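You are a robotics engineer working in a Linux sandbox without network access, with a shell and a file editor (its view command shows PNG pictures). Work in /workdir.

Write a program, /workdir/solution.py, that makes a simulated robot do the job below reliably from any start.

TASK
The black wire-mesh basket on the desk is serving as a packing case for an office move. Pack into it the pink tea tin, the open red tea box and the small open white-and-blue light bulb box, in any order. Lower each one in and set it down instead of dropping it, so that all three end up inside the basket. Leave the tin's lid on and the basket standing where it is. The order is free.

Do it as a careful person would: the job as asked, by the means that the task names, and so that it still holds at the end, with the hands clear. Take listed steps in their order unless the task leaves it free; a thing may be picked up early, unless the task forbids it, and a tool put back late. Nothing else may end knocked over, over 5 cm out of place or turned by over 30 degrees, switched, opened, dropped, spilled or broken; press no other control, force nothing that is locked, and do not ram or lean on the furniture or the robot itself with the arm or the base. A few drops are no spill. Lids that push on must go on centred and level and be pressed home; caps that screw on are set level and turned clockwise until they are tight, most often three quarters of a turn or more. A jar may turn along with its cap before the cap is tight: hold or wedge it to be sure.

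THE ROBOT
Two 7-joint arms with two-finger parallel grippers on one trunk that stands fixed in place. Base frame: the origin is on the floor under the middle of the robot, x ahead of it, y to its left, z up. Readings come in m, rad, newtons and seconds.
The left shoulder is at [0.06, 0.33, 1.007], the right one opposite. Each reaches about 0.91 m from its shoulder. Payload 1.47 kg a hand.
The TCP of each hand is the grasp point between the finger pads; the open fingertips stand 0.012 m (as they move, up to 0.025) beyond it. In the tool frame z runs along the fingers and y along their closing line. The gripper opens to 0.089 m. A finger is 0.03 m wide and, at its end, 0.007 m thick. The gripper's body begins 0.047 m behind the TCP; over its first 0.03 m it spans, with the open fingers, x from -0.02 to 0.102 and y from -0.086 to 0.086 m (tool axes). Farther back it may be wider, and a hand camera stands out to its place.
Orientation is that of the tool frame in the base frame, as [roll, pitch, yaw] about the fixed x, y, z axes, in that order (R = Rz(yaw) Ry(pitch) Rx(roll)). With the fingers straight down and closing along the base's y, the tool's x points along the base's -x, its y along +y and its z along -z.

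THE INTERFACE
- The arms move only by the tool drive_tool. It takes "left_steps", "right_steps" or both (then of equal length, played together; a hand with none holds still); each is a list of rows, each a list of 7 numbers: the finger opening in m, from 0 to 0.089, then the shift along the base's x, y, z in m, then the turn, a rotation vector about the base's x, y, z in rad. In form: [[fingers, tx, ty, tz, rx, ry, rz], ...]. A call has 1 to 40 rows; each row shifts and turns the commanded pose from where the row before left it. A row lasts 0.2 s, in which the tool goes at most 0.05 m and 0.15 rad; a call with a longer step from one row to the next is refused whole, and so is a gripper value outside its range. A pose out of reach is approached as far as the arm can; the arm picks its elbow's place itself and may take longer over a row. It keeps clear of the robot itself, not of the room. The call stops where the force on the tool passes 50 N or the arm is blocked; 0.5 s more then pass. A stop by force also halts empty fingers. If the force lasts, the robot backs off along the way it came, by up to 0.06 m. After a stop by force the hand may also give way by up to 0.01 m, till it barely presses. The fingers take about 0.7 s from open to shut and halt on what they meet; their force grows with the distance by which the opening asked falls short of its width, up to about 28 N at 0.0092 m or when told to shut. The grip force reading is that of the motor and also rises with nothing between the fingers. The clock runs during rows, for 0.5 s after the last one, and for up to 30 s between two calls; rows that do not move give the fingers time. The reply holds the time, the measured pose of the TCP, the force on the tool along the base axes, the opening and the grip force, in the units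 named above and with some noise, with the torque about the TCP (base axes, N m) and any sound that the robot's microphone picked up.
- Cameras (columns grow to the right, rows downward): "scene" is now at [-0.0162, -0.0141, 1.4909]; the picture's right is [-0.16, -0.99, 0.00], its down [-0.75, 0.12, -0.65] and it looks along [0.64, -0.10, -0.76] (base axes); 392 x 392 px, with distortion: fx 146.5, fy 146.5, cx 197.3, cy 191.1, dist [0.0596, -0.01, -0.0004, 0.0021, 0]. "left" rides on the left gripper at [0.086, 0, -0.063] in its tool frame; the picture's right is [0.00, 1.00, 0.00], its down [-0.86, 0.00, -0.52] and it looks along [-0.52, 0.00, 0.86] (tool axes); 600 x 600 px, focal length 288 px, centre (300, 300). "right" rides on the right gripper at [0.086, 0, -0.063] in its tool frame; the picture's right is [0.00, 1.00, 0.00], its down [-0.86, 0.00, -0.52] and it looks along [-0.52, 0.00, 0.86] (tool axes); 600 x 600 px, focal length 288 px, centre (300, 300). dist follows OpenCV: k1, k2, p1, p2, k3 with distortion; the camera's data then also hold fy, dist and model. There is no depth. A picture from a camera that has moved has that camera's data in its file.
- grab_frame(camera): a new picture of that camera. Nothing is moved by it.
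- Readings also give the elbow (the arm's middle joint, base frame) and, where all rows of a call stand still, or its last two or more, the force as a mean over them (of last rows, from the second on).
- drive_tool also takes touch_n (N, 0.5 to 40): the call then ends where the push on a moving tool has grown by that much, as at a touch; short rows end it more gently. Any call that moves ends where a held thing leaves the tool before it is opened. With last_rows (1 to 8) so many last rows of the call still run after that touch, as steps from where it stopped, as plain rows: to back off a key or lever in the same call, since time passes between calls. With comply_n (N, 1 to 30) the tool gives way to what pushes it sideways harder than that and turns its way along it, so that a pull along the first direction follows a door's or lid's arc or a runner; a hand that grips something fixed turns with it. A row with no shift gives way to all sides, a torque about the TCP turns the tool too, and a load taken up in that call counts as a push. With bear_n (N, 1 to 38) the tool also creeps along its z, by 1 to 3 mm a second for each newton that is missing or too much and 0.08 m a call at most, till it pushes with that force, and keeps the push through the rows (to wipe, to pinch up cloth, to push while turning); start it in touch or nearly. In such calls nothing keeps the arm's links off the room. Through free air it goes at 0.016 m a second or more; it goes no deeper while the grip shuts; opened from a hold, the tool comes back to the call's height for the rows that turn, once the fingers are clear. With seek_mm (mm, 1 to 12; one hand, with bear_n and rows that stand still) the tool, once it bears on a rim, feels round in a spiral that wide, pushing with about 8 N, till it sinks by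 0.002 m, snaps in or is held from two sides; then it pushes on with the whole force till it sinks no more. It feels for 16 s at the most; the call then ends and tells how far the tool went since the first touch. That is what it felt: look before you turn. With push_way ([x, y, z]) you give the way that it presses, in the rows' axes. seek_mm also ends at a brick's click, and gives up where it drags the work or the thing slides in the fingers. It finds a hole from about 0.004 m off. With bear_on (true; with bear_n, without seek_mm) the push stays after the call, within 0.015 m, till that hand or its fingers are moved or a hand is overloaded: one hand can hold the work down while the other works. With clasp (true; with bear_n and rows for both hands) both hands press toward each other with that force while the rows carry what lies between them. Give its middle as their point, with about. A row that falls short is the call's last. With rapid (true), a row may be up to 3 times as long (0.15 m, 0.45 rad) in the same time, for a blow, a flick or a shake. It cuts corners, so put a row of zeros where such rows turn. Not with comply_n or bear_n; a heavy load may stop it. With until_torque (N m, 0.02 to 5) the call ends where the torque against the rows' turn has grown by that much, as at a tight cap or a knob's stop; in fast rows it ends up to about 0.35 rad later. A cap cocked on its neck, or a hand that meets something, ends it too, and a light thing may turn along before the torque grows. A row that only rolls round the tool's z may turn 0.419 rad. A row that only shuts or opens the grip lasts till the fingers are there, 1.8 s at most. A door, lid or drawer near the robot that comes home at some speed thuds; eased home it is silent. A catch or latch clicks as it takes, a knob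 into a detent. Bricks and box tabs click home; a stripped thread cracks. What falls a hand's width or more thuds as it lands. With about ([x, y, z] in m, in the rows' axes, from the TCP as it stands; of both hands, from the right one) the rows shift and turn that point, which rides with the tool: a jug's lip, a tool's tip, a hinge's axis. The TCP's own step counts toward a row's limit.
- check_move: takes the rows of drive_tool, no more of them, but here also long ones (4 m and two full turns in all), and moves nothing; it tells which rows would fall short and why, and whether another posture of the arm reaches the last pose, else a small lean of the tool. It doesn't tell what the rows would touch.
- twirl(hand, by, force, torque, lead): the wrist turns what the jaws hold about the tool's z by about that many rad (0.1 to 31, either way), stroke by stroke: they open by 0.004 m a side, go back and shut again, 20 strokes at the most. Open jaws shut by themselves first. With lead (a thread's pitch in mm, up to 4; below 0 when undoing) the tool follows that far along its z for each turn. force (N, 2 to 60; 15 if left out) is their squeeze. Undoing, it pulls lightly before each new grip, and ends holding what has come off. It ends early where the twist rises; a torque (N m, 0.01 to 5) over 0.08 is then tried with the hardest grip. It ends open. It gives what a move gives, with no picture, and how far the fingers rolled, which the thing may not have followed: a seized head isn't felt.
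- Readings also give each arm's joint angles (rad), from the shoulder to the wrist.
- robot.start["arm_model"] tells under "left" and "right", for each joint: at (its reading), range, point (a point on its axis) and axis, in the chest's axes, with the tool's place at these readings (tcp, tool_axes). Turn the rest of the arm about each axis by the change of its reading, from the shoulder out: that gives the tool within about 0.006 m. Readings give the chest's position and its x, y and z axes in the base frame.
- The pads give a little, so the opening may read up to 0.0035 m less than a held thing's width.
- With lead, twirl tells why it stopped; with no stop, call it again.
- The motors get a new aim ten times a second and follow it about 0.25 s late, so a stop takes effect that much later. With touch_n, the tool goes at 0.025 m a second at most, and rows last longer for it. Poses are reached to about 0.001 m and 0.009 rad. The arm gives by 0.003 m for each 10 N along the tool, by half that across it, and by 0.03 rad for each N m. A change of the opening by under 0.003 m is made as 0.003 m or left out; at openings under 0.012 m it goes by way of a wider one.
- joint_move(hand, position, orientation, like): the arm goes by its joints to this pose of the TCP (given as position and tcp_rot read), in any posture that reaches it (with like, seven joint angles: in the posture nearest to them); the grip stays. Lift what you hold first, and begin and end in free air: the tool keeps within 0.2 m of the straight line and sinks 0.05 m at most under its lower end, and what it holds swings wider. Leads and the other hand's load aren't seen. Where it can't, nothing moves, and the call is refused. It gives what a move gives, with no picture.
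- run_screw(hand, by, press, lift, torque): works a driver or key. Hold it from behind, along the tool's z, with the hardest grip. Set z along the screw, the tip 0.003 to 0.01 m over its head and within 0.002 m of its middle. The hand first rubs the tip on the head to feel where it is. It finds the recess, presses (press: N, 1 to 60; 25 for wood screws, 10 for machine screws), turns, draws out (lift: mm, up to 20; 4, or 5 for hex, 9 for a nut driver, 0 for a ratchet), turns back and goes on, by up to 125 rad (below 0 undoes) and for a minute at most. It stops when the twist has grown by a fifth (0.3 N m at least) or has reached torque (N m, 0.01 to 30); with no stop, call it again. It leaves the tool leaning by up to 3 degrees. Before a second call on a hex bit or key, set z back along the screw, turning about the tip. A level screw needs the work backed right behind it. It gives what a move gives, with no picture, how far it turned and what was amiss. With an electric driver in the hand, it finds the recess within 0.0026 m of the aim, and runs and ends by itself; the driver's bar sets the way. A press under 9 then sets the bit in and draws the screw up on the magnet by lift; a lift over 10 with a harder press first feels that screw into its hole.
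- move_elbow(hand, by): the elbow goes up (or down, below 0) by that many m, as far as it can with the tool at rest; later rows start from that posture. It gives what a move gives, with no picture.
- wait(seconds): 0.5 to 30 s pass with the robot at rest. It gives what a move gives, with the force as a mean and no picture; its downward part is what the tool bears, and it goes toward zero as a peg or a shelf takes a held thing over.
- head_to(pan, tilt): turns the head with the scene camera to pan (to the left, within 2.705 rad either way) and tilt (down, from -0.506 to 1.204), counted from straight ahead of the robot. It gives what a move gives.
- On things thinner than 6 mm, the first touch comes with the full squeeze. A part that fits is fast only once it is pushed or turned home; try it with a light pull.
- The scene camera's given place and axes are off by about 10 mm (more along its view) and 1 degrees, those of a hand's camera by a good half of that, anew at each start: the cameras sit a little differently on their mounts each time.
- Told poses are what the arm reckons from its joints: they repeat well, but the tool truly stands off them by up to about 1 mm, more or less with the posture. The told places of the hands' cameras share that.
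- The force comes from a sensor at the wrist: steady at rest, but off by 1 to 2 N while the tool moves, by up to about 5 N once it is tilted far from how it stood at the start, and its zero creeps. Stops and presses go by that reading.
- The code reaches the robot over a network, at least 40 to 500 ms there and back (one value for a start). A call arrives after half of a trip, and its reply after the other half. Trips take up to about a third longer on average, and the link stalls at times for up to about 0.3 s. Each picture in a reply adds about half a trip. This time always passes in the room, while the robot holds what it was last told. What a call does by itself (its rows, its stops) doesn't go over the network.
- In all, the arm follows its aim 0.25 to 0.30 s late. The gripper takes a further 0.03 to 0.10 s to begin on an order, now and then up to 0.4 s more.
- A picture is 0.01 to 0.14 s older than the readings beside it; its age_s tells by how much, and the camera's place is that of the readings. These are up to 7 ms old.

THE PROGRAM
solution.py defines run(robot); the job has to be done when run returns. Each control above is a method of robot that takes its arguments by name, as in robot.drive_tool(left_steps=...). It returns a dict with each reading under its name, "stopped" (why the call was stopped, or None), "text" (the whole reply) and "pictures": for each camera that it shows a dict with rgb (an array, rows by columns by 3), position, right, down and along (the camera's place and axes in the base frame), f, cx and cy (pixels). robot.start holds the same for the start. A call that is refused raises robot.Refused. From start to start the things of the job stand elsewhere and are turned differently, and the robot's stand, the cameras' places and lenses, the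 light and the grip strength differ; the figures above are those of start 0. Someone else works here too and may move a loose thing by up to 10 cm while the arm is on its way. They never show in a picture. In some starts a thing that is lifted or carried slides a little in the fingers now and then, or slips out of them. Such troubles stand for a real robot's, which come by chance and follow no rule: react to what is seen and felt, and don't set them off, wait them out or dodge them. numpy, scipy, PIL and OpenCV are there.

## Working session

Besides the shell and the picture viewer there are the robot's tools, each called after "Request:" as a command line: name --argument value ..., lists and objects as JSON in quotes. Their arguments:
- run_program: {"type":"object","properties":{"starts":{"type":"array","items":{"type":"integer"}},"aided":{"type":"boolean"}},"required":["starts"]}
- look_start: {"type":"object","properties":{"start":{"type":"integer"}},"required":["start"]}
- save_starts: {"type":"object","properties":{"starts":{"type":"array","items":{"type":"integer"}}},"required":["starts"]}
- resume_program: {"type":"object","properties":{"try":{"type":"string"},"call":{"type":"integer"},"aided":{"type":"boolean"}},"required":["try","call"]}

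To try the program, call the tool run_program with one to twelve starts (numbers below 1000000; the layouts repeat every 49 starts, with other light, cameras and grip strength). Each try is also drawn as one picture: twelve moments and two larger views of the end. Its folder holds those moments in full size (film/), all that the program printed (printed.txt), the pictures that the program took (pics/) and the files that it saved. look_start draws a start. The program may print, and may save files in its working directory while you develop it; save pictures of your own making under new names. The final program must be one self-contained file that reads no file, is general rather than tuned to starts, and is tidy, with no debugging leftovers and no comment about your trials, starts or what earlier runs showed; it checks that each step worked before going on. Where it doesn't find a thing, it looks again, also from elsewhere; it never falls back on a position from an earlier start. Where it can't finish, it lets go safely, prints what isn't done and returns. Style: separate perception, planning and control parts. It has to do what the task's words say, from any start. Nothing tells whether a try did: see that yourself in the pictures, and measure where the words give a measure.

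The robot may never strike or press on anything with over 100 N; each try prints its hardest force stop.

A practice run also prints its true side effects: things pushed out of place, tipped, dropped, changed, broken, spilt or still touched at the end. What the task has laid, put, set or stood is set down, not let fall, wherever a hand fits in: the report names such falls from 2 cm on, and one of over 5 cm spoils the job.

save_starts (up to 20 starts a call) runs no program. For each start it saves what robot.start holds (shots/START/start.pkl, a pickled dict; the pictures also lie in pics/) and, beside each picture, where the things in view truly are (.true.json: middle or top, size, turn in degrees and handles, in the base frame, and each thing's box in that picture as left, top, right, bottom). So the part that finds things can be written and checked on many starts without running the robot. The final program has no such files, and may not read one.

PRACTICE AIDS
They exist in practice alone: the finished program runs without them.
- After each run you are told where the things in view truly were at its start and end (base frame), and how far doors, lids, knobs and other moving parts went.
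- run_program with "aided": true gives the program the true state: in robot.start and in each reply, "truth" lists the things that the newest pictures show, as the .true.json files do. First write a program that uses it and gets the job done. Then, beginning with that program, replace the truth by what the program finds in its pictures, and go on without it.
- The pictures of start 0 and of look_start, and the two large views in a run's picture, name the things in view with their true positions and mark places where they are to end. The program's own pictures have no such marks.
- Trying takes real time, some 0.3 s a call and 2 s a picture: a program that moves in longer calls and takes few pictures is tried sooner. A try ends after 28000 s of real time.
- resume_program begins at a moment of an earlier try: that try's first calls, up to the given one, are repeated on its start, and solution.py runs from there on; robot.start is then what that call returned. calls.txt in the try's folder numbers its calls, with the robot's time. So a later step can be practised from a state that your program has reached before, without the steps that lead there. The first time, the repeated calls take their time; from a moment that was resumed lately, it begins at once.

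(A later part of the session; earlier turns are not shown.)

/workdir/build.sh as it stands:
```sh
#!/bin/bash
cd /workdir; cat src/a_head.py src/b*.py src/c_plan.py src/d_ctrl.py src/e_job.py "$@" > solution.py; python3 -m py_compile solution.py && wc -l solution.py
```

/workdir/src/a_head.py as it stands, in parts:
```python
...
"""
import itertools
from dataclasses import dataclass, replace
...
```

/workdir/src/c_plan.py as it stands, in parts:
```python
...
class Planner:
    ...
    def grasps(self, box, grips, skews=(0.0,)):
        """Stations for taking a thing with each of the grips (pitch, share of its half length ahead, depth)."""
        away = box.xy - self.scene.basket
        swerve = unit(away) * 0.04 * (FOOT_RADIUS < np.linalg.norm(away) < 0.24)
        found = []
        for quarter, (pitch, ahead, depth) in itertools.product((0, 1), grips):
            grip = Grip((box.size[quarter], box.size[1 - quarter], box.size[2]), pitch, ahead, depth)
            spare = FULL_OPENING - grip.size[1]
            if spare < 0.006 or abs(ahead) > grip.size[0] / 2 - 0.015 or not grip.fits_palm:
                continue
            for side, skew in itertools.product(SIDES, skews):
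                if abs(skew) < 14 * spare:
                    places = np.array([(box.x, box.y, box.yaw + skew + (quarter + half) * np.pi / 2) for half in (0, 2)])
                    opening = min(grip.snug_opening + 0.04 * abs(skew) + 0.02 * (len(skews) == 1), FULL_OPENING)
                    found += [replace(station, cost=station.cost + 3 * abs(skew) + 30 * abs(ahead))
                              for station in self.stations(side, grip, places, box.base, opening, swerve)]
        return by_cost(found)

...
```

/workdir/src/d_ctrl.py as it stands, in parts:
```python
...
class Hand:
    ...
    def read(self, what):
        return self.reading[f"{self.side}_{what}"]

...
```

```bash
cd /workdir && cat src/b3_find.py src/b4_scene.py
```

```text
WORK_AREA = ((0.34, 0.86), (-0.85, 0.85))


def area_round(xy, radius):
    return tuple((max(middle - radius, low), min(middle + radius, high))
                 for middle, (low, high) in zip(xy, WORK_AREA))


def within(area, xy):
    return all(low <= value <= high for value, (low, high) in zip(xy, area))


def best_apart(places, scores, count, spacing=0.03):
    """The best-scoring places that are not next to a better one."""
    chosen = []
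    while len(chosen) < count and len(places):
        chosen.append(places[np.argmax(scores)])
        far = np.linalg.norm(places[:, :2] - chosen[-1][:2], axis=1) > spacing
        places, scores = places[far], scores[far]
    return chosen


def resting_sizes(name):
    """A thing's edges for each face that it can rest on, its own foot first."""
    long, short, high = SIZE[name]
    return list(dict.fromkeys([(long, short, high), (max(long, high), min(long, high), short), (high, short, long)]))


def looks_like(name, colours):
    solid, pink, red, views = colours.T
    own = {TIN: pink > 0.15, TEA: (red > 0.025) & (pink < 0.25), BULB: (pink < 0.12) & (red < 0.04)}[name]
    return own & (solid > 0.72) & (views > 0.9)


def candidates(name, views, area, base, known, basket):
    """Fits (quality, box) of a thing on a level within an area, over all its resting faces."""
    cells = plane_points(area, 0.01, 0.0).reshape(-1, 3)
    inside = np.linalg.norm(cells[:, :2] - basket, axis=1) - FOOT_RADIUS
    cells = cells[inside > 0.025 if base == DESK else inside < -0.02]
    for box in known:
        cells = cells[box.distance(cells + [0, 0, base + 0.03]) > 0.02]
    if not len(cells):
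        return []
    overview = [Evidence(view, np.r_[view.place[:2] + 0.15, base], basket=basket) for view in views]
    found = []
    for size in resting_sizes(name):
        outline = Outline(name, size, base)
        slim = Outline(name, (min(size[:2]) * 0.8,) * 2 + size[2:], base)
        spots = cells[slim.colours(overview, cells)[:, 0] > 0.6]
        period = np.pi / 2 if size[0] == size[1] else np.pi
        yaws = np.arange(0, period, 0.018 / size[0])
        places = (spots[:, None] + yaws[:, None] * [0, 0, 1]).reshape(-1, 3)
        places = places[looks_like(name, outline.colours(overview, places))]
        if not len(places):
            continue
        match, sight = np.sum([outline.match(evidence, places, 0.004, 3) for evidence in overview], 0)
        for place in best_apart(places, match / (sight + 1), 3):
            close = [Evidence(view, outline.box(place).middle, known, basket) for view in views]
            close = [evidence for evidence in close if outline.match(evidence, place[None], 0.004)[1] > 0.2]
            if close:
                place = outline.settle(close, place)
                quality, sight = outline.quality(close, place)
                if sight > 1.2 and looks_like(name, outline.colours(close, place[None])):
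                    found.append((quality, outline.box(place)))
    return sorted(found, key=lambda fit: -fit[0])


def basket_match(evidence, centres, slack, count=48):
    """For each centre: how well the picture shows the basket's rim and foot, and the share in sight."""
    match, sight = 0.0, 0.0
    for radius, z, weight in BASKET_RINGS:
        points = ring(centres, radius, z, count)
        pixels = evidence.view.project(points)
        normals = unit((np.roll(pixels, 1, -2) - np.roll(pixels, -1, -2))[..., ::-1] * [1, -1])
        edge, _, visible = evidence.along(pixels, normals, slack)
        match, sight = match + weight * edge.mean(-1), sight + weight * visible.mean(-1)
    return match, sight


BASKET_RINGS = ((0.129, BASKET_RIM - 0.002, 0.3), (0.124, BASKET_RIM - 0.002, 0.3), (0.1085, DESK + 0.027, 0.4))


def find_basket(views, area):
    """(quality, centre) of the best fit of the basket within an area."""
    evidences = [Evidence(view, np.r_[view.place[:2] + 0.1, BASKET_RIM - 0.1]) for view in views]
    centres = plane_points(area, 0.008).reshape(-1, 3)[:, :2]
    for stride in (0.004, 0.002, 0.001, 0.0005):
        match, sight = np.sum([basket_match(e, centres, max(stride, 0.001), 24 if stride > 0.002 else 96)
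                               for e in evidences], 0)
        best = np.argmax(match)
        centre, quality = centres[best], match[best] / (sight[best] + 0.2)
        centres = centre + stride / 2 * grid(*[np.arange(-3, 4)] * 2)
    return quality, centre


def find_desk_edge(views):
    """(x at y = 0, slope) of the desk's near edge."""
    evidences = [Evidence(view, np.r_[view.place[:2], DESK]) for view in views]
    lines = grid(np.arange(0.28, 0.52, 0.003), np.arange(-0.15, 0.151, 0.006))
    y = np.linspace(-0.7, 0.7, 36)
    points = np.stack(np.broadcast_arrays(lines[:, :1] + lines[:, 1:] * y, y, DESK), -1)
    score = 0.0
    for evidence in evidences:
        pixels = evidence.view.project(points)
        normals = unit(np.gradient(pixels, axis=1)[..., ::-1] * [1, -1])
        normals *= np.sign(((evidence.view.project(points + [0.01, 0, 0]) - pixels) * normals).sum(-1, keepdims=True))
        edge, step, _ = evidence.along(pixels, normals, 0.003)
        score = score + (edge + step).sum(1)
    return lines[np.argmax(score)]


class Clutter:
    """How high the rest of the desk's things stand: all space through which no view saw wood."""
    AREA, STEP = ((0.30, 0.98), (-0.95, 0.95)), 0.01

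    def __init__(self, views, basket, boxes):
        self.edge = find_desk_edge(views)
        levels = np.arange(DESK, BASKET_RIM, 0.02)
        points = np.stack([plane_points(self.AREA, self.STEP, z) for z in levels])
        wood, covered = np.zeros(points.shape[:-1]), np.zeros(points.shape[:-1])
        for view in views:
            mask = Evidence(view, np.r_[basket, DESK], basket=basket).mask
            view.blank(mask, ring(basket, FOOT_RADIUS + 0.012, DESK + 0.015, 24))
            for box in boxes:
                view.blank(mask, box.points(CORNERS))
            pixels = view.project(points)
            landing = view.place + (points - view.place) * (view.place[2] - DESK) / (view.place[2] - points[..., 2:])
            telling = pick(mask, pixels) * (self.inland(landing) > 0.01)
            solid = pick(blur(view.colours[..., 0], 1.5), pixels)
            wood, covered = wood + telling * (solid < 0.6), covered + telling
        taken = np.cumprod((wood == 0) & (covered > 0), axis=0)
        self.height = DESK + 0.02 * ndimage.median_filter(taken.sum(0), 3)
        self.margin = self.STEP * ndimage.distance_transform_edt(taken[0] == 0)

    def inland(self, points):
        """How far points lie beyond the desk's near edge."""
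        return points[..., 0] - self.edge[0] - self.edge[1] * points[..., 1]

    def lookup(self, table, points):
        cells = [(points[..., i] - self.AREA[i][0]) / self.STEP for i in (0, 1)]
        return ndimage.map_coordinates(table, cells, order=1, mode="nearest")

    def dip(self, points):
        """How deep points lie under the top of the clutter."""
        return np.maximum(self.lookup(self.height, points) + 0.01 - points[..., 2], 0)

    def bare_round(self, spots):
        """Radius of the bare desk round each spot."""
        return self.lookup(self.margin, spots)


SURE_QUALITY, FAIR_QUALITY, BASKET_QUALITY, LEAST_QUALITY = 0.88, 0.70, 0.55, 0.48
SAME_PLACE = 0.015


class Scene:
    """What is known of the desk: the basket's centre, a box for each thing that was found, and the clutter."""

    def __init__(self):
        self.basket, self.clutter = None, None
        self.boxes = {}
        self.lookalikes = {}
        self.mishaps = []

    def in_basket(self, box):
        return box.base > DESK + 0.002

    def is_covered(self, box):
        return self.in_basket(box) and any(other.base > box.top - 0.02 for other in self.boxes.values())

    def others(self, name):
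        return [box for other, box in self.boxes.items() if other != name]

    def note_mishap(self, station):
        self.mishaps.append(station)

    def mishaps_near(self, side, pose):
        return sum(station.side == side and np.all(np.abs(station.pose - pose) < (0.012, 0.012, 0.02, 0.3, 0.1))
                   for station in self.mishaps)

    def survey(self, views, least):
        """Takes in views of the whole desk."""
        quality, centre = find_basket(views, WORK_AREA)
        if quality > BASKET_QUALITY:
            self.basket = centre
            self.review(views, WORK_AREA, least)
            self.clutter = self.clutter or Clutter(views, self.basket, self.boxes.values())

    def follow_basket(self, views, radius):
        """Tells whether the views show the basket elsewhere; if so, its contents are taken to have gone along."""
        quality, centre = find_basket(views, area_round(self.basket, radius))
        shift = centre - self.basket
        if quality < BASKET_QUALITY or np.linalg.norm(shift) < 0.006:
            return False
        self.basket = centre
        for name, box in self.boxes.items():
            if self.in_basket(box):
                self.boxes[name] = replace(box, x=box.x + shift[0], y=box.y + shift[1])
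        return True

    def review(self, views, area, least):
        """Checks the things known within an area against new views, and seeks there those that are missing.
        A packed thing that the views don't show may just be covered, and is kept."""
        doubtful = [name for name, box in list(self.boxes.items())
                    if within(area, box.xy) and not self.is_covered(box) and not self.refit(name, views)]
        self.boxes = {name: box for name, box in self.boxes.items() if name not in doubtful or self.in_basket(box)}
        for name in (TIN, TEA, BULB):
            if name not in self.boxes:
                self.seek(name, views, area, least)
            elif name in doubtful:
                self.seek(name, views, area_round(self.basket, FOOT_RADIUS), least)

    def seek(self, name, views, area, least):
        """Seeks a thing on the desk and, once it has been seen before, in the basket."""
        others = self.others(name)
        levels = [DESK]
        if name in self.lookalikes:
            levels += [BASKET_FLOOR] + [box.top for box in others if self.in_basket(box)]
        fits = [(quality - 0.2 * any(np.linalg.norm(box.xy - xy) < 0.03 for xy in self.lookalikes.get(name, ())), box)
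                for base in levels for quality, box in candidates(name, views, area, base, others, self.basket)]
        quality, best = max(fits, key=lambda fit: fit[0], default=(0.0, None))
        if quality >= least:
            self.boxes[name] = best
            self.lookalikes.setdefault(name, [box.xy for _, box in fits if np.linalg.norm(box.xy - best.xy) > 0.12])

    def locate(self, name, views):
        """Where the views best show a thing near its known place: box, distance from that place, quality."""
        box = self.boxes[name]
        outline = Outline(name, box.size, box.base)
        evidences = [Evidence(view, box.middle, self.others(name), self.basket) for view in views]
        place = outline.settle(evidences, np.array([box.x, box.y, box.yaw]))
        steps = np.arange(-0.11, 0.111, 0.004)
        around = place + grid(steps, steps, (0,))
        rival = outline.settle(evidences, around[np.argmax(outline.support(evidences, around, 0.003, 4))])
        here, there = outline.support(evidences, np.array([place, rival]), 0.001, 16)
        place = rival if there > here + 0.1 else place
        return outline.box(place), np.linalg.norm(place[:2] - box.xy), outline.quality(evidences, place)[0]

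    def refit(self, name, views, leeway=SAME_PLACE):
        """Brings a thing's box up to date, if the views show it about where it was thought to be."""
        box, distance, quality = self.locate(name, views)
        confirmed = distance < leeway and quality > LEAST_QUALITY
        if confirmed:
            self.boxes[name] = box
        return confirmed

    def moved_neighbour(self, name, views):
        """The name of a thing on the desk near this one that the views clearly show out of its place, or None."""
        for other, box in self.boxes.items():
            if other != name and not self.in_basket(box) and np.linalg.norm(box.xy - self.boxes[name].xy) < 0.3:
                _, distance, quality = self.locate(other, views)
                if distance > SAME_PLACE and quality > SURE_QUALITY:
                    return other
        return None
```

```bash
cd /workdir && python3 - <<'EOF'
import re
p='src/a_head.py'; s=open(p).read()
new='''"""Packs the light bulb box, the tea tin and the tea box into the mesh basket.

The wrist must stay above the rim, so the hand reaches the basket's floor only with
a tall thing. The bulb box is therefore stood on the floor, the tin is laid on it
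and the tea box is set on the tin, all below the rim. The tin offers only its lid
to a hand from above, so it is first laid on its side on the desk and then carried
by its body. A thing that the packing arm cannot reach is first set down, by the
other arm, on a free part of the desk.

Parts: measures, perception, planning, control, the job.
"""
'''
s=new+s[s.index('import itertools'):]
open(p,'w').write(s)
p='src/c_plan.py'; s=open(p).read()
s=s.replace('"""Stations for taking a thing with each of the grips (pitch, share of its half length ahead, depth)."""','"""Stations for taking a thing with each of the grips (pitch, ahead, depth)."""')
open(p,'w').write(s)
EOF
./build.sh src/dev.py; cat par.sh; sed -n 1,80p tplan2.py; cat trk.py | head -40; ls runs | tail -15
```

```text
1529 solution.py
#!/bin/bash
export OMP_NUM_THREADS=1 OPENBLAS_NUM_THREADS=1
python3 "$1" 0 "${@:2}" > /tmp/f0 2>&1 & (sleep 1; python3 "$1" 1 "${@:2}" > /tmp/f1 2>&1); wait; cat /tmp/f0 /tmp/f1
import sys
from tplan import *
par=int(sys.argv[1]);mode=sys.argv[2];names=[M.PACKING_ORDER[int(c)] for c in sys.argv[3]];rng=np.random.default_rng(par+int(sys.argv[4]))
def legal(sc,n,b,gap=0.005):
    p=b.points(M.grid(np.linspace(-1,1,7),np.linspace(-1,1,7),(-1,1)))
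    if M.basket_distance(p,sc.basket,False).min()<gap: return False
    if any(o.distance(p).min()<gap for k,o in sc.boxes.items() if k!=n and not sc.in_basket(o)): return False
    return sc.clutter.inland(b.middle)>0.015 and sc.clutter.bare_round(p).min()>0
bad=0;tot=0
for s in list(L)[par::2]:
  for n in names:
    sc=scene(s);b=sc.boxes[n]
    for k in M.PACKING_ORDER[:M.PACKING_ORDER.index(n)]:
        sc.boxes[k]=M.Box(*sc.basket,0.0,M.SIZE[k],M.BASKET_FLOOR) if k==M.BULB else M.Box(*sc.basket,0.0,(0.116,0.082,0.082),0.873)
    for k in range(300):
        if mode=='move':
            d=rng.uniform(.04,.10)*M.heading(rng.uniform(0,6.3));nb=M.replace(b,x=b.x+d[0],y=b.y+d[1])
        elif mode=='near':
            d=rng.uniform(.04,.10)*M.unit(sc.basket-b.xy+rng.normal(size=2)*.03);nb=M.replace(b,x=b.x+d[0],y=b.y+d[1])
        else:
            d=rng.uniform(.0,.12)*M.heading(rng.uniform(0,6.3));sz=M.resting_sizes(n);nb=M.Box(b.x+d[0],b.y+d[1],rng.uniform(0,3.14),sz[rng.integers(1,len(sz))])
        if legal(sc,n,nb): break
    else: continue
    sc.boxes[n]=nb;res=pack(sc,n);tot+=1;lid=n==M.TIN and (M.SHIFT,True) in res[2]
    if not res[1] or lid or '-v' in sys.argv:
        bad+=not res[1];print(s,n[-6:],np.round([nb.x,nb.y,nb.yaw],3),nb.size[2],'bk',sc.basket.round(2),round(np.linalg.norm(nb.xy-sc.basket),3),'span',[round(float(M.span(a,nb.xy)),2) for a in M.SIDES],res[0],flush=True)
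print('bad',bad,'of',tot)
import pickle,sys
L=pickle.load(open(f'/workdir/runs/{sys.argv[1]}/log.pkl','rb'));last={}
for i,(n,k,r) in enumerate(L):
    ch=[]
    for t in r.get('truth',[]) if n in('grab_frame','start') else []:
        v=(t.get('centre'),t.get('yaw'),t.get('tilt'))
        if t['name'] in('waste paper basket','tea tin','tea box','light bulb box','lid') and last.get(t['name'])!=v: last[t['name']]=v;ch.append((t['name'],v))
    if n=='drive_tool' and len(sys.argv)>2 and int(sys.argv[2])<=i<=int(sys.argv[3]):
        s='left' if 'left_steps' in k else 'right'
        print(i,r['time'],s,len(k[s+'_steps']),r[s+'_position'],r[s+'_tcp_rot'],'F',r[s+'_wrist_force'],'T',r[s+'_wrist_torque'],'gap',r[s+'_finger_gap'],'el',r[s+'_elbow'],(r['stopped'] or '')[:60])
    if ch: print(i,n,ch)
019_start31
019_start33
019_start6
020_start0
020_start10
020_start12
020_start17
020_start18
020_start20
020_start22
020_start24
020_start25
020_start31
020_start4
020_start6
```

Request:
run_program --starts '[1,2,3,5,7,8,9,11,13,14,15,21]' --aided true

```text
start 1: the program ran to its end; ended at 299 s after 131 calls; force stops 0; side effects: none; picture: runs/021_start1/film.png
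truly, at the start (base frame, m): tea tin middle [0.687, -0.078, 0.806], turned -39.0 degrees; waste paper basket middle [0.553, 0.233, 0.895], turned 122.0 degrees; tea box middle [0.542, -0.279, 0.789], turned 69.0 degrees; light bulb box middle [0.514, 0.538, 0.809], turned -66.0 degrees
truly, at the end (base frame, m): tea tin middle [0.551, 0.236, 0.909], turned -1.0 degrees; waste paper basket middle [0.553, 0.234, 0.895], turned 123.0 degrees; tea box middle [0.554, 0.236, 0.987], turned -91.0 degrees; light bulb box middle [0.554, 0.236, 0.813], turned 0.0 degrees
truly, parts that move: camera view key slides from 0 (shut) to 1 (open) mm: -0 at the start, -0 to -0 on the way, -0 at the end; shutter button slides from 0 (shut) to 2 (open) mm: -0 at the start, -0 to -0 on the way, -0 at the end; camera card door turns from 0 (shut) to 110 (open) degrees: 0 at the start, 0 to 0 on the way, 0 at the end; camera thumb wheel turns from 0 (shut) to 360 (open) degrees: -0 at the start, -0 to -0 on the way, -0 at the end; top pedestal drawer slides from 0 (shut) to 455 (open) mm: 0 at the start, 0 to 0 on the way, 0 at the end; control key slides from 0 (shut) to 1 (open) mm: -0 at the start, -0 to -0 on the way, -0 at the end; touchpad slides from 0 (shut) to 1 (open) mm: -0 at the start, -0 to -0 on the way, -0 at the end; function key slides from 0 (shut) to 1 (open) mm: -0 at the start, -0 to -0 on the way, -0 at the end
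Looking again: the tea tin slipped out of the fingers.

start 2: the program ran to its end; ended at 354 s after 158 calls; force stops 0; side effects: none; picture: runs/021_start2/film.png
truly, at the start (base frame, m): tea tin middle [0.694, -0.38, 0.806], turned -117.0 degrees; waste paper basket middle [0.642, -0.129, 0.895], turned 82.0 degrees; tea box middle [0.553, -0.465, 0.789], turned -96.0 degrees; light bulb box middle [0.552, 0.118, 0.809], turned -41.0 degrees
truly, at the end (base frame, m): tea tin middle [0.645, -0.126, 0.912], turned 94.0 degrees; waste paper basket middle [0.642, -0.129, 0.895], turned 82.0 degrees; tea box middle [0.645, -0.128, 0.99], turned -90.0 degrees; light bulb box middle [0.644, -0.132, 0.813], turned -90.0 degrees
truly, parts that move: touchpad slides from 0 (shut) to 1 (open) mm: -0 at the start, -0 to -0 on the way, -0 at the end; alt key slides from 0 (shut) to 1 (open) mm: -0 at the start, -0 to -0 on the way, -0 at the end; menu key slides from 0 (shut) to 1 (open) mm: -0 at the start, -0 to -0 on the way, -0 at the end; function key slides from 0 (shut) to 1 (open) mm: -0 at the start, -0 to -0 on the way, -0 at the end; control key slides from 0 (shut) to 1 (open) mm: -0 at the start, -0 to -0 on the way, -0 at the end; space bar slides from 0 (shut) to 1 (open) mm: -0 at the start, -0 to -0 on the way, -0 at the end; end key slides from 0 (shut) to 1 (open) mm: -0 at the start, -0 to -0 on the way, -0 at the end; up arrow key slides from 0 (shut) to 1 (open) mm: -0 at the start, -0 to -0 on the way, -0 at the end
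Looking again: the light bulb box is not where it was.
Looking again: the tea box is not where it was.
Looking again: the tea box slipped out of the fingers.

start 3: the program ran to its end; ended at 209 s after 94 calls; force stops 0; side effects: none; picture: runs/021_start3/film.png
truly, at the start (base frame, m): tea tin middle [0.6, -0.397, 0.806], turned -39.0 degrees; waste paper basket middle [0.571, 0.043, 0.895], turned -27.0 degrees; tea box middle [0.455, -0.318, 0.789], turned -17.0 degrees; light bulb box middle [0.484, 0.359, 0.809], turned 108.0 degrees
truly, at the end (base frame, m): tea tin middle [0.574, 0.044, 0.909], turned -1.0 degrees; waste paper basket middle [0.571, 0.043, 0.895], turned -27.0 degrees; tea box middle [0.574, 0.044, 0.987], turned 90.0 degrees; light bulb box middle [0.573, 0.041, 0.813], turned 180.0 degrees
truly, parts that move: camera card door turns from 0 (shut) to 110 (open) degrees: 0 at the start, 0 to 0 on the way, 0 at the end; shutter button slides from 0 (shut) to 2 (open) mm: -0 at the start, -0 to -0 on the way, -0 at the end; camera view key slides from 0 (shut) to 1 (open) mm: -0 at the start, -0 to -0 on the way, -0 at the end; touchpad slides from 0 (shut) to 1 (open) mm: -0 at the start, -0 to -0 on the way, -0 at the end; space bar slides from 0 (shut) to 1 (open) mm: -0 at the start, -0 to -0 on the way, -0 at the end; second alt key slides from 0 (shut) to 1 (open) mm: -0 at the start, -0 to -0 on the way, -0 at the end; second control key slides from 0 (shut) to 1 (open) mm: -0 at the start, -0 to -0 on the way, -0 at the end; alt key slides from 0 (shut) to 1 (open) mm: -0 at the start, -0 to -0 on the way, -0 at the end

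start 5: the program ran to its end; ended at 269 s after 106 calls; force stops 0; side effects: none; picture: runs/021_start5/film.png
truly, at the start (base frame, m): tea tin middle [0.615, -0.495, 0.806], turned 180.0 degrees; waste paper basket middle [0.57, 0.067, 0.895], turned 31.0 degrees; tea box middle [0.482, -0.354, 0.789], turned 119.0 degrees; light bulb box middle [0.54, 0.384, 0.809], turned -14.0 degrees
truly, at the end (base frame, m): tea tin middle [0.57, 0.055, 0.909], turned 0.0 degrees; waste paper basket middle [0.57, 0.067, 0.895], turned 31.0 degrees; tea box middle [0.571, 0.054, 0.987], turned -91.0 degrees; light bulb box middle [0.571, 0.068, 0.813], turned 0.0 degrees
truly, parts that move: camera card door turns from 0 (shut) to 110 (open) degrees: 0 at the start, 0 to 0 on the way, 0 at the end; control key slides from 0 (shut) to 1 (open) mm: -0 at the start, -0 to -0 on the way, -0 at the end; shutter button slides from 0 (shut) to 2 (open) mm: -0 at the start, -0 to -0 on the way, -0 at the end; function key slides from 0 (shut) to 1 (open) mm: -0 at the start, -0 to -0 on the way, -0 at the end; touchpad slides from 0 (shut) to 1 (open) mm: -0 at the start, -0 to -0 on the way, -0 at the end; second alt key slides from 0 (shut) to 1 (open) mm: -0 at the start, -0 to -0 on the way, -0 at the end; left arrow key slides from 0 (shut) to 1 (open) mm: -0 at the start, -0 to -0 on the way, -0 at the end; space bar slides from 0 (shut) to 1 (open) mm: -0 at the start, -0 to -0 on the way, -0 at the end
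Looking again: the light bulb box is not where it was.

start 7: the program ran to its end; ended at 286 s after 116 calls; force stops 0; side effects: none; picture: runs/021_start7/film.png
truly, at the start (base frame, m): tea tin middle [0.644, -0.253, 0.806], turned -37.0 degrees; waste paper basket middle [0.597, 0.169, 0.895], turned 179.0 degrees; tea box middle [0.484, -0.371, 0.789], turned 14.0 degrees; light bulb box middle [0.496, 0.542, 0.809], turned -21.0 degrees
truly, at the end (base frame, m): tea tin middle [0.598, 0.168, 0.909], turned 16.0 degrees; waste paper basket middle [0.597, 0.169, 0.895], turned 179.0 degrees; tea box middle [0.599, 0.169, 0.985], turned 0.0 degrees; light bulb box middle [0.599, 0.169, 0.813], turned 0.0 degrees
truly, parts that move: camera view key slides from 0 (shut) to 1 (open) mm: -0 at the start, -0 to -0 on the way, -0 at the end; camera card door turns from 0 (shut) to 110 (open) degrees: 0 at the start, 0 to 0 on the way, 0 at the end; shutter button slides from 0 (shut) to 2 (open) mm: -0 at the start, -0 to -0 on the way, -0 at the end; camera thumb wheel turns from 0 (shut) to 360 (open) degrees: -0 at the start, -0 to -0 on the way, -0 at the end; top pedestal drawer slides from 0 (shut) to 455 (open) mm: 0 at the start, 0 to 0 on the way, 0 at the end; touchpad slides from 0 (shut) to 1 (open) mm: -0 at the start, -0 to -0 on the way, -0 at the end; control key slides from 0 (shut) to 1 (open) mm: -0 at the start, -0 to -0 on the way, -0 at the end; function key slides from 0 (shut) to 1 (open) mm: -0 at the start, -0 to -0 on the way, -0 at the end

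start 8: the program ran to its end; ended at 310 s after 147 calls; force stops 0; side effects: tea tin was dropped, not set down; picture: runs/021_start8/film.png
truly, at the start (base frame, m): tea tin middle [0.58, -0.305, 0.806], turned 49.0 degrees; waste paper basket middle [0.634, -0.075, 0.895], turned 82.0 degrees; tea box middle [0.533, -0.509, 0.789], turned 138.0 degrees; light bulb box middle [0.576, 0.253, 0.809], turned 5.0 degrees
truly, at the end (base frame, m): tea tin middle [0.398, -0.316, 0.039], turned -166.0 degrees; waste paper basket middle [0.634, -0.075, 0.895], turned 82.0 degrees; tea box middle [0.634, -0.073, 0.914], turned -180.0 degrees; light bulb box middle [0.634, -0.075, 0.813], turned -90.0 degrees
truly, parts that move: touchpad slides from 0 (shut) to 1 (open) mm: -0 at the start, -0 to -0 on the way, -0 at the end; right arrow key slides from 0 (shut) to 1 (open) mm: -0 at the start, -0 to -0 on the way, -0 at the end; down arrow key slides from 0 (shut) to 1 (open) mm: -0 at the start, -0 to -0 on the way, -0 at the end; left arrow key slides from 0 (shut) to 1 (open) mm: -0 at the start, -0 to -0 on the way, -0 at the end; end key slides from 0 (shut) to 1 (open) mm: -0 at the start, -0 to -0 on the way, -0 at the end; second control key slides from 0 (shut) to 1 (open) mm: -0 at the start, -0 to -0 on the way, -0 at the end; up arrow key slides from 0 (shut) to 1 (open) mm: -0 at the start, -0 to -0 on the way, -0 at the end; second alt key slides from 0 (shut) to 1 (open) mm: -0 at the start, -0 to -0 on the way, -0 at the end
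Looking again: the tea tin slipped out of the fingers.
Not done: the tea tin is not seen in the basket.

start 9: the program ran to its end; ended at 229 s after 94 calls; force stops 0; side effects: none; picture: runs/021_start9/film.png
truly, at the start (base frame, m): tea tin middle [0.662, -0.269, 0.806], turned -103.0 degrees; waste paper basket middle [0.537, 0.032, 0.895], turned 89.0 degrees; tea box middle [0.488, -0.38, 0.789], turned 50.0 degrees; light bulb box middle [0.554, 0.413, 0.809], turned -27.0 degrees
truly, at the end (base frame, m): tea tin middle [0.538, 0.031, 0.912], turned 179.0 degrees; waste paper basket middle [0.537, 0.032, 0.895], turned 89.0 degrees; tea box middle [0.537, 0.033, 0.988], turned 88.0 degrees; light bulb box middle [0.538, 0.033, 0.813], turned 0.0 degrees
truly, parts that move: camera card door turns from 0 (shut) to 110 (open) degrees: 0 at the start, 0 to 0 on the way, 0 at the end; camera thumb wheel turns from 0 (shut) to 360 (open) degrees: -0 at the start, -0 to -0 on the way, -0 at the end; touchpad slides from 0 (shut) to 1 (open) mm: -0 at the start, -0 to -0 on the way, -0 at the end; left arrow key slides from 0 (shut) to 1 (open) mm: -0 at the start, -0 to -0 on the way, -0 at the end; down arrow key slides from 0 (shut) to 1 (open) mm: -0 at the start, -0 to -0 on the way, -0 at the end; second control key slides from 0 (shut) to 1 (open) mm: -0 at the start, -0 to -0 on the way, -0 at the end; second alt key slides from 0 (shut) to 1 (open) mm: -0 at the start, -0 to -0 on the way, -0 at the end; right arrow key slides from 0 (shut) to 1 (open) mm: -0 at the start, -0 to -0 on the way, -0 at the end

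start 11: the program ran to its end; ended at 322 s after 148 calls; force stops 0; side effects: none; picture: runs/021_start11/film.png
truly, at the start (base frame, m): tea tin middle [0.629, -0.455, 0.806], turned -49.0 degrees; waste paper basket middle [0.598, -0.136, 0.895], turned 63.0 degrees; tea box middle [0.553, -0.584, 0.789], turned 18.0 degrees; light bulb box middle [0.502, 0.219, 0.809], turned -163.0 degrees
truly, at the end (base frame, m): tea tin middle [0.598, -0.146, 0.909], turned -1.0 degrees; waste paper basket middle [0.598, -0.136, 0.895], turned 63.0 degrees; tea box middle [0.601, -0.147, 0.987], turned 89.0 degrees; light bulb box middle [0.6, -0.136, 0.813], turned 0.0 degrees
truly, parts that move: touchpad slides from 0 (shut) to 1 (open) mm: -0 at the start, -0 to -0 on the way, -0 at the end; right arrow key slides from 0 (shut) to 1 (open) mm: -0 at the start, -0 to -0 on the way, -0 at the end; down arrow key slides from 0 (shut) to 1 (open) mm: -0 at the start, -0 to -0 on the way, -0 at the end; left arrow key slides from 0 (shut) to 1 (open) mm: -0 at the start, -0 to -0 on the way, -0 at the end; end key slides from 0 (shut) to 1 (open) mm: -0 at the start, -0 to -0 on the way, -0 at the end; up arrow key slides from 0 (shut) to 1 (open) mm: -0 at the start, -0 to -0 on the way, -0 at the end; second control key slides from 0 (shut) to 1 (open) mm: -0 at the start, -0 to -0 on the way, -0 at the end; home key slides from 0 (shut) to 1 (open) mm: -0 at the start, -0 to -0 on the way, -0 at the end
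Looking again: the tea box slipped out of the fingers.
Looking again: the tea box slipped out of the fingers.

start 13: the program ran to its end; ended at 330 s after 135 calls; force stops 0; side effects: none; picture: runs/021_start13/film.png
truly, at the start (base frame, m): tea tin middle [0.479, -0.37, 0.806], turned 57.0 degrees; waste paper basket middle [0.572, -0.05, 0.895], turned 136.0 degrees; tea box middle [0.529, -0.584, 0.789], turned -147.0 degrees; light bulb box middle [0.53, 0.231, 0.809], turned 99.0 degrees
truly, at the end (base frame, m): tea tin middle [0.584, -0.046, 0.912], turned -151.0 degrees; waste paper basket middle [0.572, -0.05, 0.895], turned 136.0 degrees; tea box middle [0.587, -0.047, 0.99], turned 120.0 degrees; light bulb box middle [0.584, -0.045, 0.813], turned -61.0 degrees
truly, parts that move: touchpad slides from 0 (shut) to 1 (open) mm: -0 at the start, -0 to -0 on the way, -0 at the end; space bar slides from 0 (shut) to 1 (open) mm: -0 at the start, -0 to -0 on the way, -0 at the end; right arrow key slides from 0 (shut) to 1 (open) mm: -0 at the start, -0 to -0 on the way, -0 at the end; alt key slides from 0 (shut) to 1 (open) mm: -0 at the start, -0 to -0 on the way, -0 at the end; letter n key slides from 0 (shut) to 1 (open) mm: -0 at the start, -0 to -0 on the way, -0 at the end; letter b key slides from 0 (shut) to 1 (open) mm: -0 at the start, -0 to -0 on the way, -0 at the end; second shift key slides from 0 (shut) to 1 (open) mm: -0 at the start, -0 to -0 on the way, -0 at the end; menu key slides from 0 (shut) to 1 (open) mm: -0 at the start, -0 to -0 on the way, -0 at the end
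Looking again: the tea box slipped out of the fingers.
Looking again: the tea box slipped out of the fingers.

start 14: the program ran to its end; ended at 389 s after 148 calls; force stops 0; side effects: none; picture: runs/021_start14/film.png
truly, at the start (base frame, m): tea tin middle [0.501, -0.418, 0.806], turned 69.0 degrees; waste paper basket middle [0.534, -0.21, 0.895], turned -92.0 degrees; tea box middle [0.49, -0.559, 0.789], turned 24.0 degrees; light bulb box middle [0.491, 0.004, 0.809], turned 4.0 degrees
truly, at the end (base frame, m): tea tin middle [0.533, -0.219, 0.909], turned -95.0 degrees; waste paper basket middle [0.534, -0.21, 0.895], turned -92.0 degrees; tea box middle [0.533, -0.218, 0.987], turned 91.0 degrees; light bulb box middle [0.534, -0.212, 0.813], turned 0.0 degrees
truly, parts that move: touchpad slides from 0 (shut) to 1 (open) mm: -0 at the start, -0 to -0 on the way, -0 at the end; space bar slides from 0 (shut) to 1 (open) mm: -0 at the start, -0 to -0 on the way, -0 at the end; alt key slides from 0 (shut) to 1 (open) mm: -0 at the start, -0 to -0 on the way, -0 at the end; menu key slides from 0 (shut) to 1 (open) mm: -0 at the start, -0 to -0 on the way, -0 at the end; letter b key slides from 0 (shut) to 1 (open) mm: -0 at the start, -0 to -0 on the way, -0 at the end; letter v key slides from 0 (shut) to 1 (open) mm: -0 at the start, -0 to -0 on the way, -0 at the end; function key slides from 0 (shut) to 1 (open) mm: -0 at the start, -0 to -0 on the way, -0 at the end; letter c key slides from 0 (shut) to 1 (open) mm: -0 at the start, -0 to -0 on the way, -0 at the end
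Looking again: the light bulb box is not where it was.

start 15: the program ran to its end; ended at 301 s after 130 calls; force stops 0; side effects: none; picture: runs/021_start15/film.png
truly, at the start (base frame, m): tea tin middle [0.7, -0.458, 0.806], turned -159.0 degrees; waste paper basket middle [0.596, -0.137, 0.895], turned 23.0 degrees; tea box middle [0.526, -0.437, 0.789], turned 1.0 degrees; light bulb box middle [0.665, 0.216, 0.809], turned -152.0 degrees
truly, at the end (base frame, m): tea tin middle [0.594, -0.146, 0.912], turned 0.0 degrees; waste paper basket middle [0.596, -0.137, 0.895], turned 23.0 degrees; tea box middle [0.593, -0.145, 0.99], turned 89.0 degrees; light bulb box middle [0.596, -0.141, 0.813], turned 90.0 degrees
truly, parts that move: touchpad slides from 0 (shut) to 1 (open) mm: -0 at the start, -0 to -0 on the way, -0 at the end; right arrow key slides from 0 (shut) to 1 (open) mm: -0 at the start, -0 to -0 on the way, -0 at the end; main mouse button slides from 0 (shut) to 1 (open) mm: -0 at the start, -0 to -0 on the way, -0 at the end; down arrow key slides from 0 (shut) to 1 (open) mm: -0 at the start, -0 to -0 on the way, -0 at the end; scroll wheel turns from 0 (shut) to 360 (open) degrees: -0 at the start, -0 to -0 on the way, -0 at the end; left arrow key slides from 0 (shut) to 1 (open) mm: -0 at the start, -0 to -0 on the way, -0 at the end; menu mouse button slides from 0 (shut) to 1 (open) mm: -0 at the start, -0 to -0 on the way, -0 at the end; end key slides from 0 (shut) to 1 (open) mm: -0 at the start, -0 to -0 on the way, -0 at the end
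Looking again: the tea tin slipped out of the fingers.

start 21: the program ran to its end; ended at 330 s after 132 calls; force stops 0; side effects: none; picture: runs/021_start21/film.png
truly, at the start (base frame, m): tea tin middle [0.671, -0.327, 0.806], turned 87.0 degrees; waste paper basket middle [0.635, -0.094, 0.895], turned 101.0 degrees; tea box middle [0.587, -0.454, 0.789], turned 166.0 degrees; light bulb box middle [0.564, 0.201, 0.809], turned 101.0 degrees
truly, at the end (base frame, m): tea tin middle [0.634, -0.092, 0.909], turned -89.0 degrees; waste paper basket middle [0.635, -0.094, 0.895], turned 101.0 degrees; tea box middle [0.632, -0.089, 0.987], turned -179.0 degrees; light bulb box middle [0.637, -0.092, 0.813], turned 90.0 degrees
truly, parts that move: touchpad slides from 0 (shut) to 1 (open) mm: -0 at the start, -0 to -0 on the way, -0 at the end; right arrow key slides from 0 (shut) to 1 (open) mm: -0 at the start, -0 to -0 on the way, -0 at the end; down arrow key slides from 0 (shut) to 1 (open) mm: -0 at the start, -0 to -0 on the way, -0 at the end; left arrow key slides from 0 (shut) to 1 (open) mm: -0 at the start, -0 to -0 on the way, -0 at the end; end key slides from 0 (shut) to 1 (open) mm: -0 at the start, -0 to -0 on the way, -0 at the end; up arrow key slides from 0 (shut) to 1 (open) mm: -0 at the start, -0 to -0 on the way, -0 at the end; second control key slides from 0 (shut) to 1 (open) mm: -0 at the start, -0 to -0 on the way, -0 at the end; home key slides from 0 (shut) to 1 (open) mm: -0 at the start, -0 to -0 on the way, -0 at the end
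```

```bash
cd /workdir && cut -c1-230 runs/021_start8/dev.txt | grep -v cand | head -60
```

```text
  32.4 #18 seek [tea tin,[[0.34,0.86],[-0.85,0.85]],0.88] -> None Box(0.581,-0.305,48,h0.116,b0.750) err[1. 0.] tilt0 z0.806
  32.4 #18 seek [tea box,[[0.34,0.86],[-0.85,0.85]],0.88] -> None Box(0.535,-0.510,138,h0.078,b0.750) err[ 2. -1.] tilt0 z0.789
  32.4 #18 seek [light bulb box,[[0.34,0.86],[-0.85,0.85]],0.88] -> None Box(0.575,0.253,5,h0.118,b0.750) err[-1. -0.] tilt0 z0.809
  32.4 #18 survey [0.88] -> None [ 0.635 -0.075]
  32.4 #18 next_move [] -> [light bulb box,shift tw0.00 c3.2 left[0.575 0.253 0.836 0.09  0.   ] d0.0320 a0.000 cost0.0] 
  47.3 #21 locate [light bulb box] -> [Box(0.575,0.253,6,h0.118,b0.750),0.0,0.943] 
  47.3 #21 refit [light bulb box] -> True Box(0.575,0.253,6,h0.118,b0.750) err[-1. -0.] tilt0 z0.809
  51.5 #23 locate [light bulb box] -> [Box(0.575,0.254,6,h0.118,b0.750),0.001,0.886] 
  51.5 #23 refit [light bulb box] -> True Box(0.575,0.254,6,h0.118,b0.750) err[-1.  1.] tilt0 z0.809
  55.6 #25 locate [light bulb box] -> [Box(0.576,0.254,5,h0.118,b0.750),0.001,0.89] 
  55.6 #25 refit [light bulb box] -> True Box(0.576,0.254,5,h0.118,b0.750) err[-0.  1.] tilt0 z0.809
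  57.6 #26 close_on [left@[0.575 0.254 0.837] gap0.0609,light bulb box,left[0.575 0.254 0.836 0.103 0.   ] d0.0320 a0.000 cost0.0,0.0] -> None 
  80.9 #31 lower [left@[0.5   0.141 0.84 ] gap0.0609,light bulb box,left[0.5   0.14  0.836 0.805 0.   ] d0.0320 a0.000 cost1.2,True] -> left[0.5   0.141 0.84  0.805 0.   ] d0.0284 a0.000 cost1.2 
  87.5 #37 locate [light bulb box] -> [Box(0.499,0.140,47,h0.118,b0.750),0.001,1.094] 
  87.5 #37 refit [light bulb box,0.03] -> True Box(0.499,0.140,47,h0.118,b0.750) err[-1. -0.] tilt0 z0.809
  87.5 #37 next_move [] -> [light bulb box,pack tw0.00 c1.2 right[0.499 0.14  0.836 0.825 0.25 ] d0.0320 a0.000 cost0.6] 
  97.3 #41 locate [light bulb box] -> [Box(0.501,0.139,47,h0.118,b0.750),0.002,1.128] 
  97.3 #41 refit [light bulb box] -> True Box(0.501,0.139,47,h0.118,b0.750) err[ 1. -1.] tilt0 z0.809
 101.5 #43 locate [light bulb box] -> [Box(0.501,0.140,45,h0.118,b0.750),0.001,0.918] 
 101.5 #43 refit [light bulb box] -> True Box(0.501,0.140,45,h0.118,b0.750) err[ 1. -0.] tilt0 z0.809
 105.6 #45 locate [light bulb box] -> [Box(0.501,0.140,47,h0.118,b0.750),0.001,0.926] 
 105.6 #45 refit [light bulb box] -> True Box(0.501,0.140,47,h0.118,b0.750) err[1. 0.] tilt0 z0.809
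 107.6 #46 close_on [right@[0.502 0.14  0.837] gap0.0609,light bulb box,right[0.501 0.14  0.836 0.792 0.25 ] d0.0320 a0.000 cost0.6,0.0] -> None 
 115.4 #49 follow_basket [0.11] -> False [ 0.635 -0.075]
 132.9 #52 lower [right@[ 0.634 -0.075  0.844] gap0.0605,light bulb box,right[ 0.635 -0.075  0.841 -1.571  0.25 ] d0.0320 a0.000 cost0.6,True] -> right[ 0.634 -0.075  0.844 -1.571  0.25 ] d0.0291 a0.000 cost0.6 
 139.3 #58 locate [light bulb box] -> [Box(0.632,-0.075,-91,h0.118,b0.755),0.002,0.698] 
 139.3 #58 refit [light bulb box,0.03] -> True Box(0.632,-0.075,-91,h0.118,b0.755) err[-2. -0.] tilt0 z0.813
 139.3 #58 next_move [] -> [tea tin,tip tw0.26 c2.8 right[ 0.59  -0.313  0.857 -0.742 -0.66 ] d0.0090 a0.012 cost1.9] 
 145.1 #61 locate [tea tin] -> [Box(0.578,-0.304,46,h0.116,b0.750),0.003,1.141] 
 145.1 #61 refit [tea tin] -> True Box(0.578,-0.304,46,h0.116,b0.750) err[-2.  1.] tilt0 z0.806
 145.1 #61 locate [tea box] -> [Box(0.470,-0.451,132,h0.078,b0.750),0.088,0.262] 
 149.6 #63 locate [tea tin] -> [Box(0.579,-0.304,49,h0.116,b0.750),0.001,1.248] 
 149.6 #63 refit [tea tin] -> True Box(0.579,-0.304,49,h0.116,b0.750) err[-1.  1.] tilt0 z0.806
 149.6 #63 locate [tea box] -> [Box(0.406,-0.412,116,h0.078,b0.750),0.162,0.227] 
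 152.9 #65 locate [tea tin] -> [Box(0.579,-0.304,49,h0.116,b0.750),0.0,1.322] 
 152.9 #65 refit [tea tin] -> True Box(0.579,-0.304,49,h0.116,b0.750) err[-1.  1.] tilt0 z0.806
 152.9 #65 locate [tea box] -> [Box(0.521,-0.525,126,h0.078,b0.750),0.021,0.0] 
 154.9 #66 close_on [right@[ 0.588 -0.312  0.857] gap0.0815,tea tin,right[ 0.588 -0.312  0.857 -0.722 -0.66 ] d0.0090 a0.012 cost1.9,0.078] -> None 
 170.8 #73 locate [tea tin] -> [Box(0.488,-0.260,-27,h0.082,b0.750),0.01,1.077] 
 170.8 #73 refit [tea tin,0.03] -> True Box(0.488,-0.260,-27,h0.082,b0.750) err[ 1. -1.] tilt88 z0.789
 170.8 #73 tip [right@[ 0.445 -0.281  1.19 ] gap0.0889,tea tin,right[ 0.588 -0.312  0.857 -0.722 -0.66 ] d0.0090 a0.012 cost1.9,0.262] -> None 
 170.8 #73 next_move [] -> [tea tin,pack tw0.00 c0.4 right[ 0.488 -0.26   0.8   -0.471  0.   ] d0.0320 a0.000 cost0.0] 
 174.6 #76 locate [tea tin] -> [Box(0.485,-0.259,-28,h0.082,b0.750),0.003,0.928] 
 174.6 #76 refit [tea tin] -> True Box(0.485,-0.259,-28,h0.082,b0.750) err[-2.  0.] tilt88 z0.789
 174.6 #76 locate [tea box] -> [Box(0.533,-0.506,144,h0.078,b0.750),0.005,0.568] 
 179.2 #78 locate [tea tin] -> [Box(0.485,-0.259,-27,h0.082,b0.750),0.001,1.04] 
 179.2 #78 refit [tea tin] -> True Box(0.485,-0.259,-27,h0.082,b0.750) err[-2. -0.] tilt88 z0.789
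 179.2 #78 locate [tea box] -> [Box(0.527,-0.507,132,h0.078,b0.750),0.009,0.077] 
 183.3 #80 locate [tea tin] -> [Box(0.487,-0.259,-27,h0.082,b0.750),0.002,0.609] 
 183.3 #80 refit [tea tin] -> True Box(0.487,-0.259,-27,h0.082,b0.750) err[0. 0.] tilt88 z0.789
 183.3 #80 locate [tea box] -> [Box(0.521,-0.525,126,h0.078,b0.750),0.021,0.0] 
 185.2 #81 close_on [right@[ 0.485 -0.259  0.801] gap0.0735,tea tin,right[ 0.485 -0.259  0.8   -0.467  0.   ] d0.0320 a0.000 cost0.0,0.0] -> None 
 187.5 #82 STOP stopped in row 7 (right hand): the held thing left the tool; the commanded pose is now the measured one
 187.5 #82 heard: thud, thud
 191.3 #84 SETBACK the tea tin slipped out of the fingers [ 0.46  -0.291  1.19 ]
 198.0 #90 follow_basket [0.2] -> False [ 0.635 -0.075]
 198.0 #90 locate [tea box] -> [Box(0.534,-0.509,138,h0.078,b0.750),0.001,1.178] 
 198.0 #90 refit [tea box] -> True Box(0.534,-0.509,138,h0.078,b0.750) err[ 1. -0.] tilt0 z0.789
 198.0 #90 locate [light bulb box] -> [Box(0.635,-0.076,-89,h0.118,b0.755),0.003,0.645] 
 198.0 #90 refit [light bulb box] -> True Box(0.635,-0.076,-89,h0.118,b0.755) err[ 1. -1.] tilt0 z0.813
```

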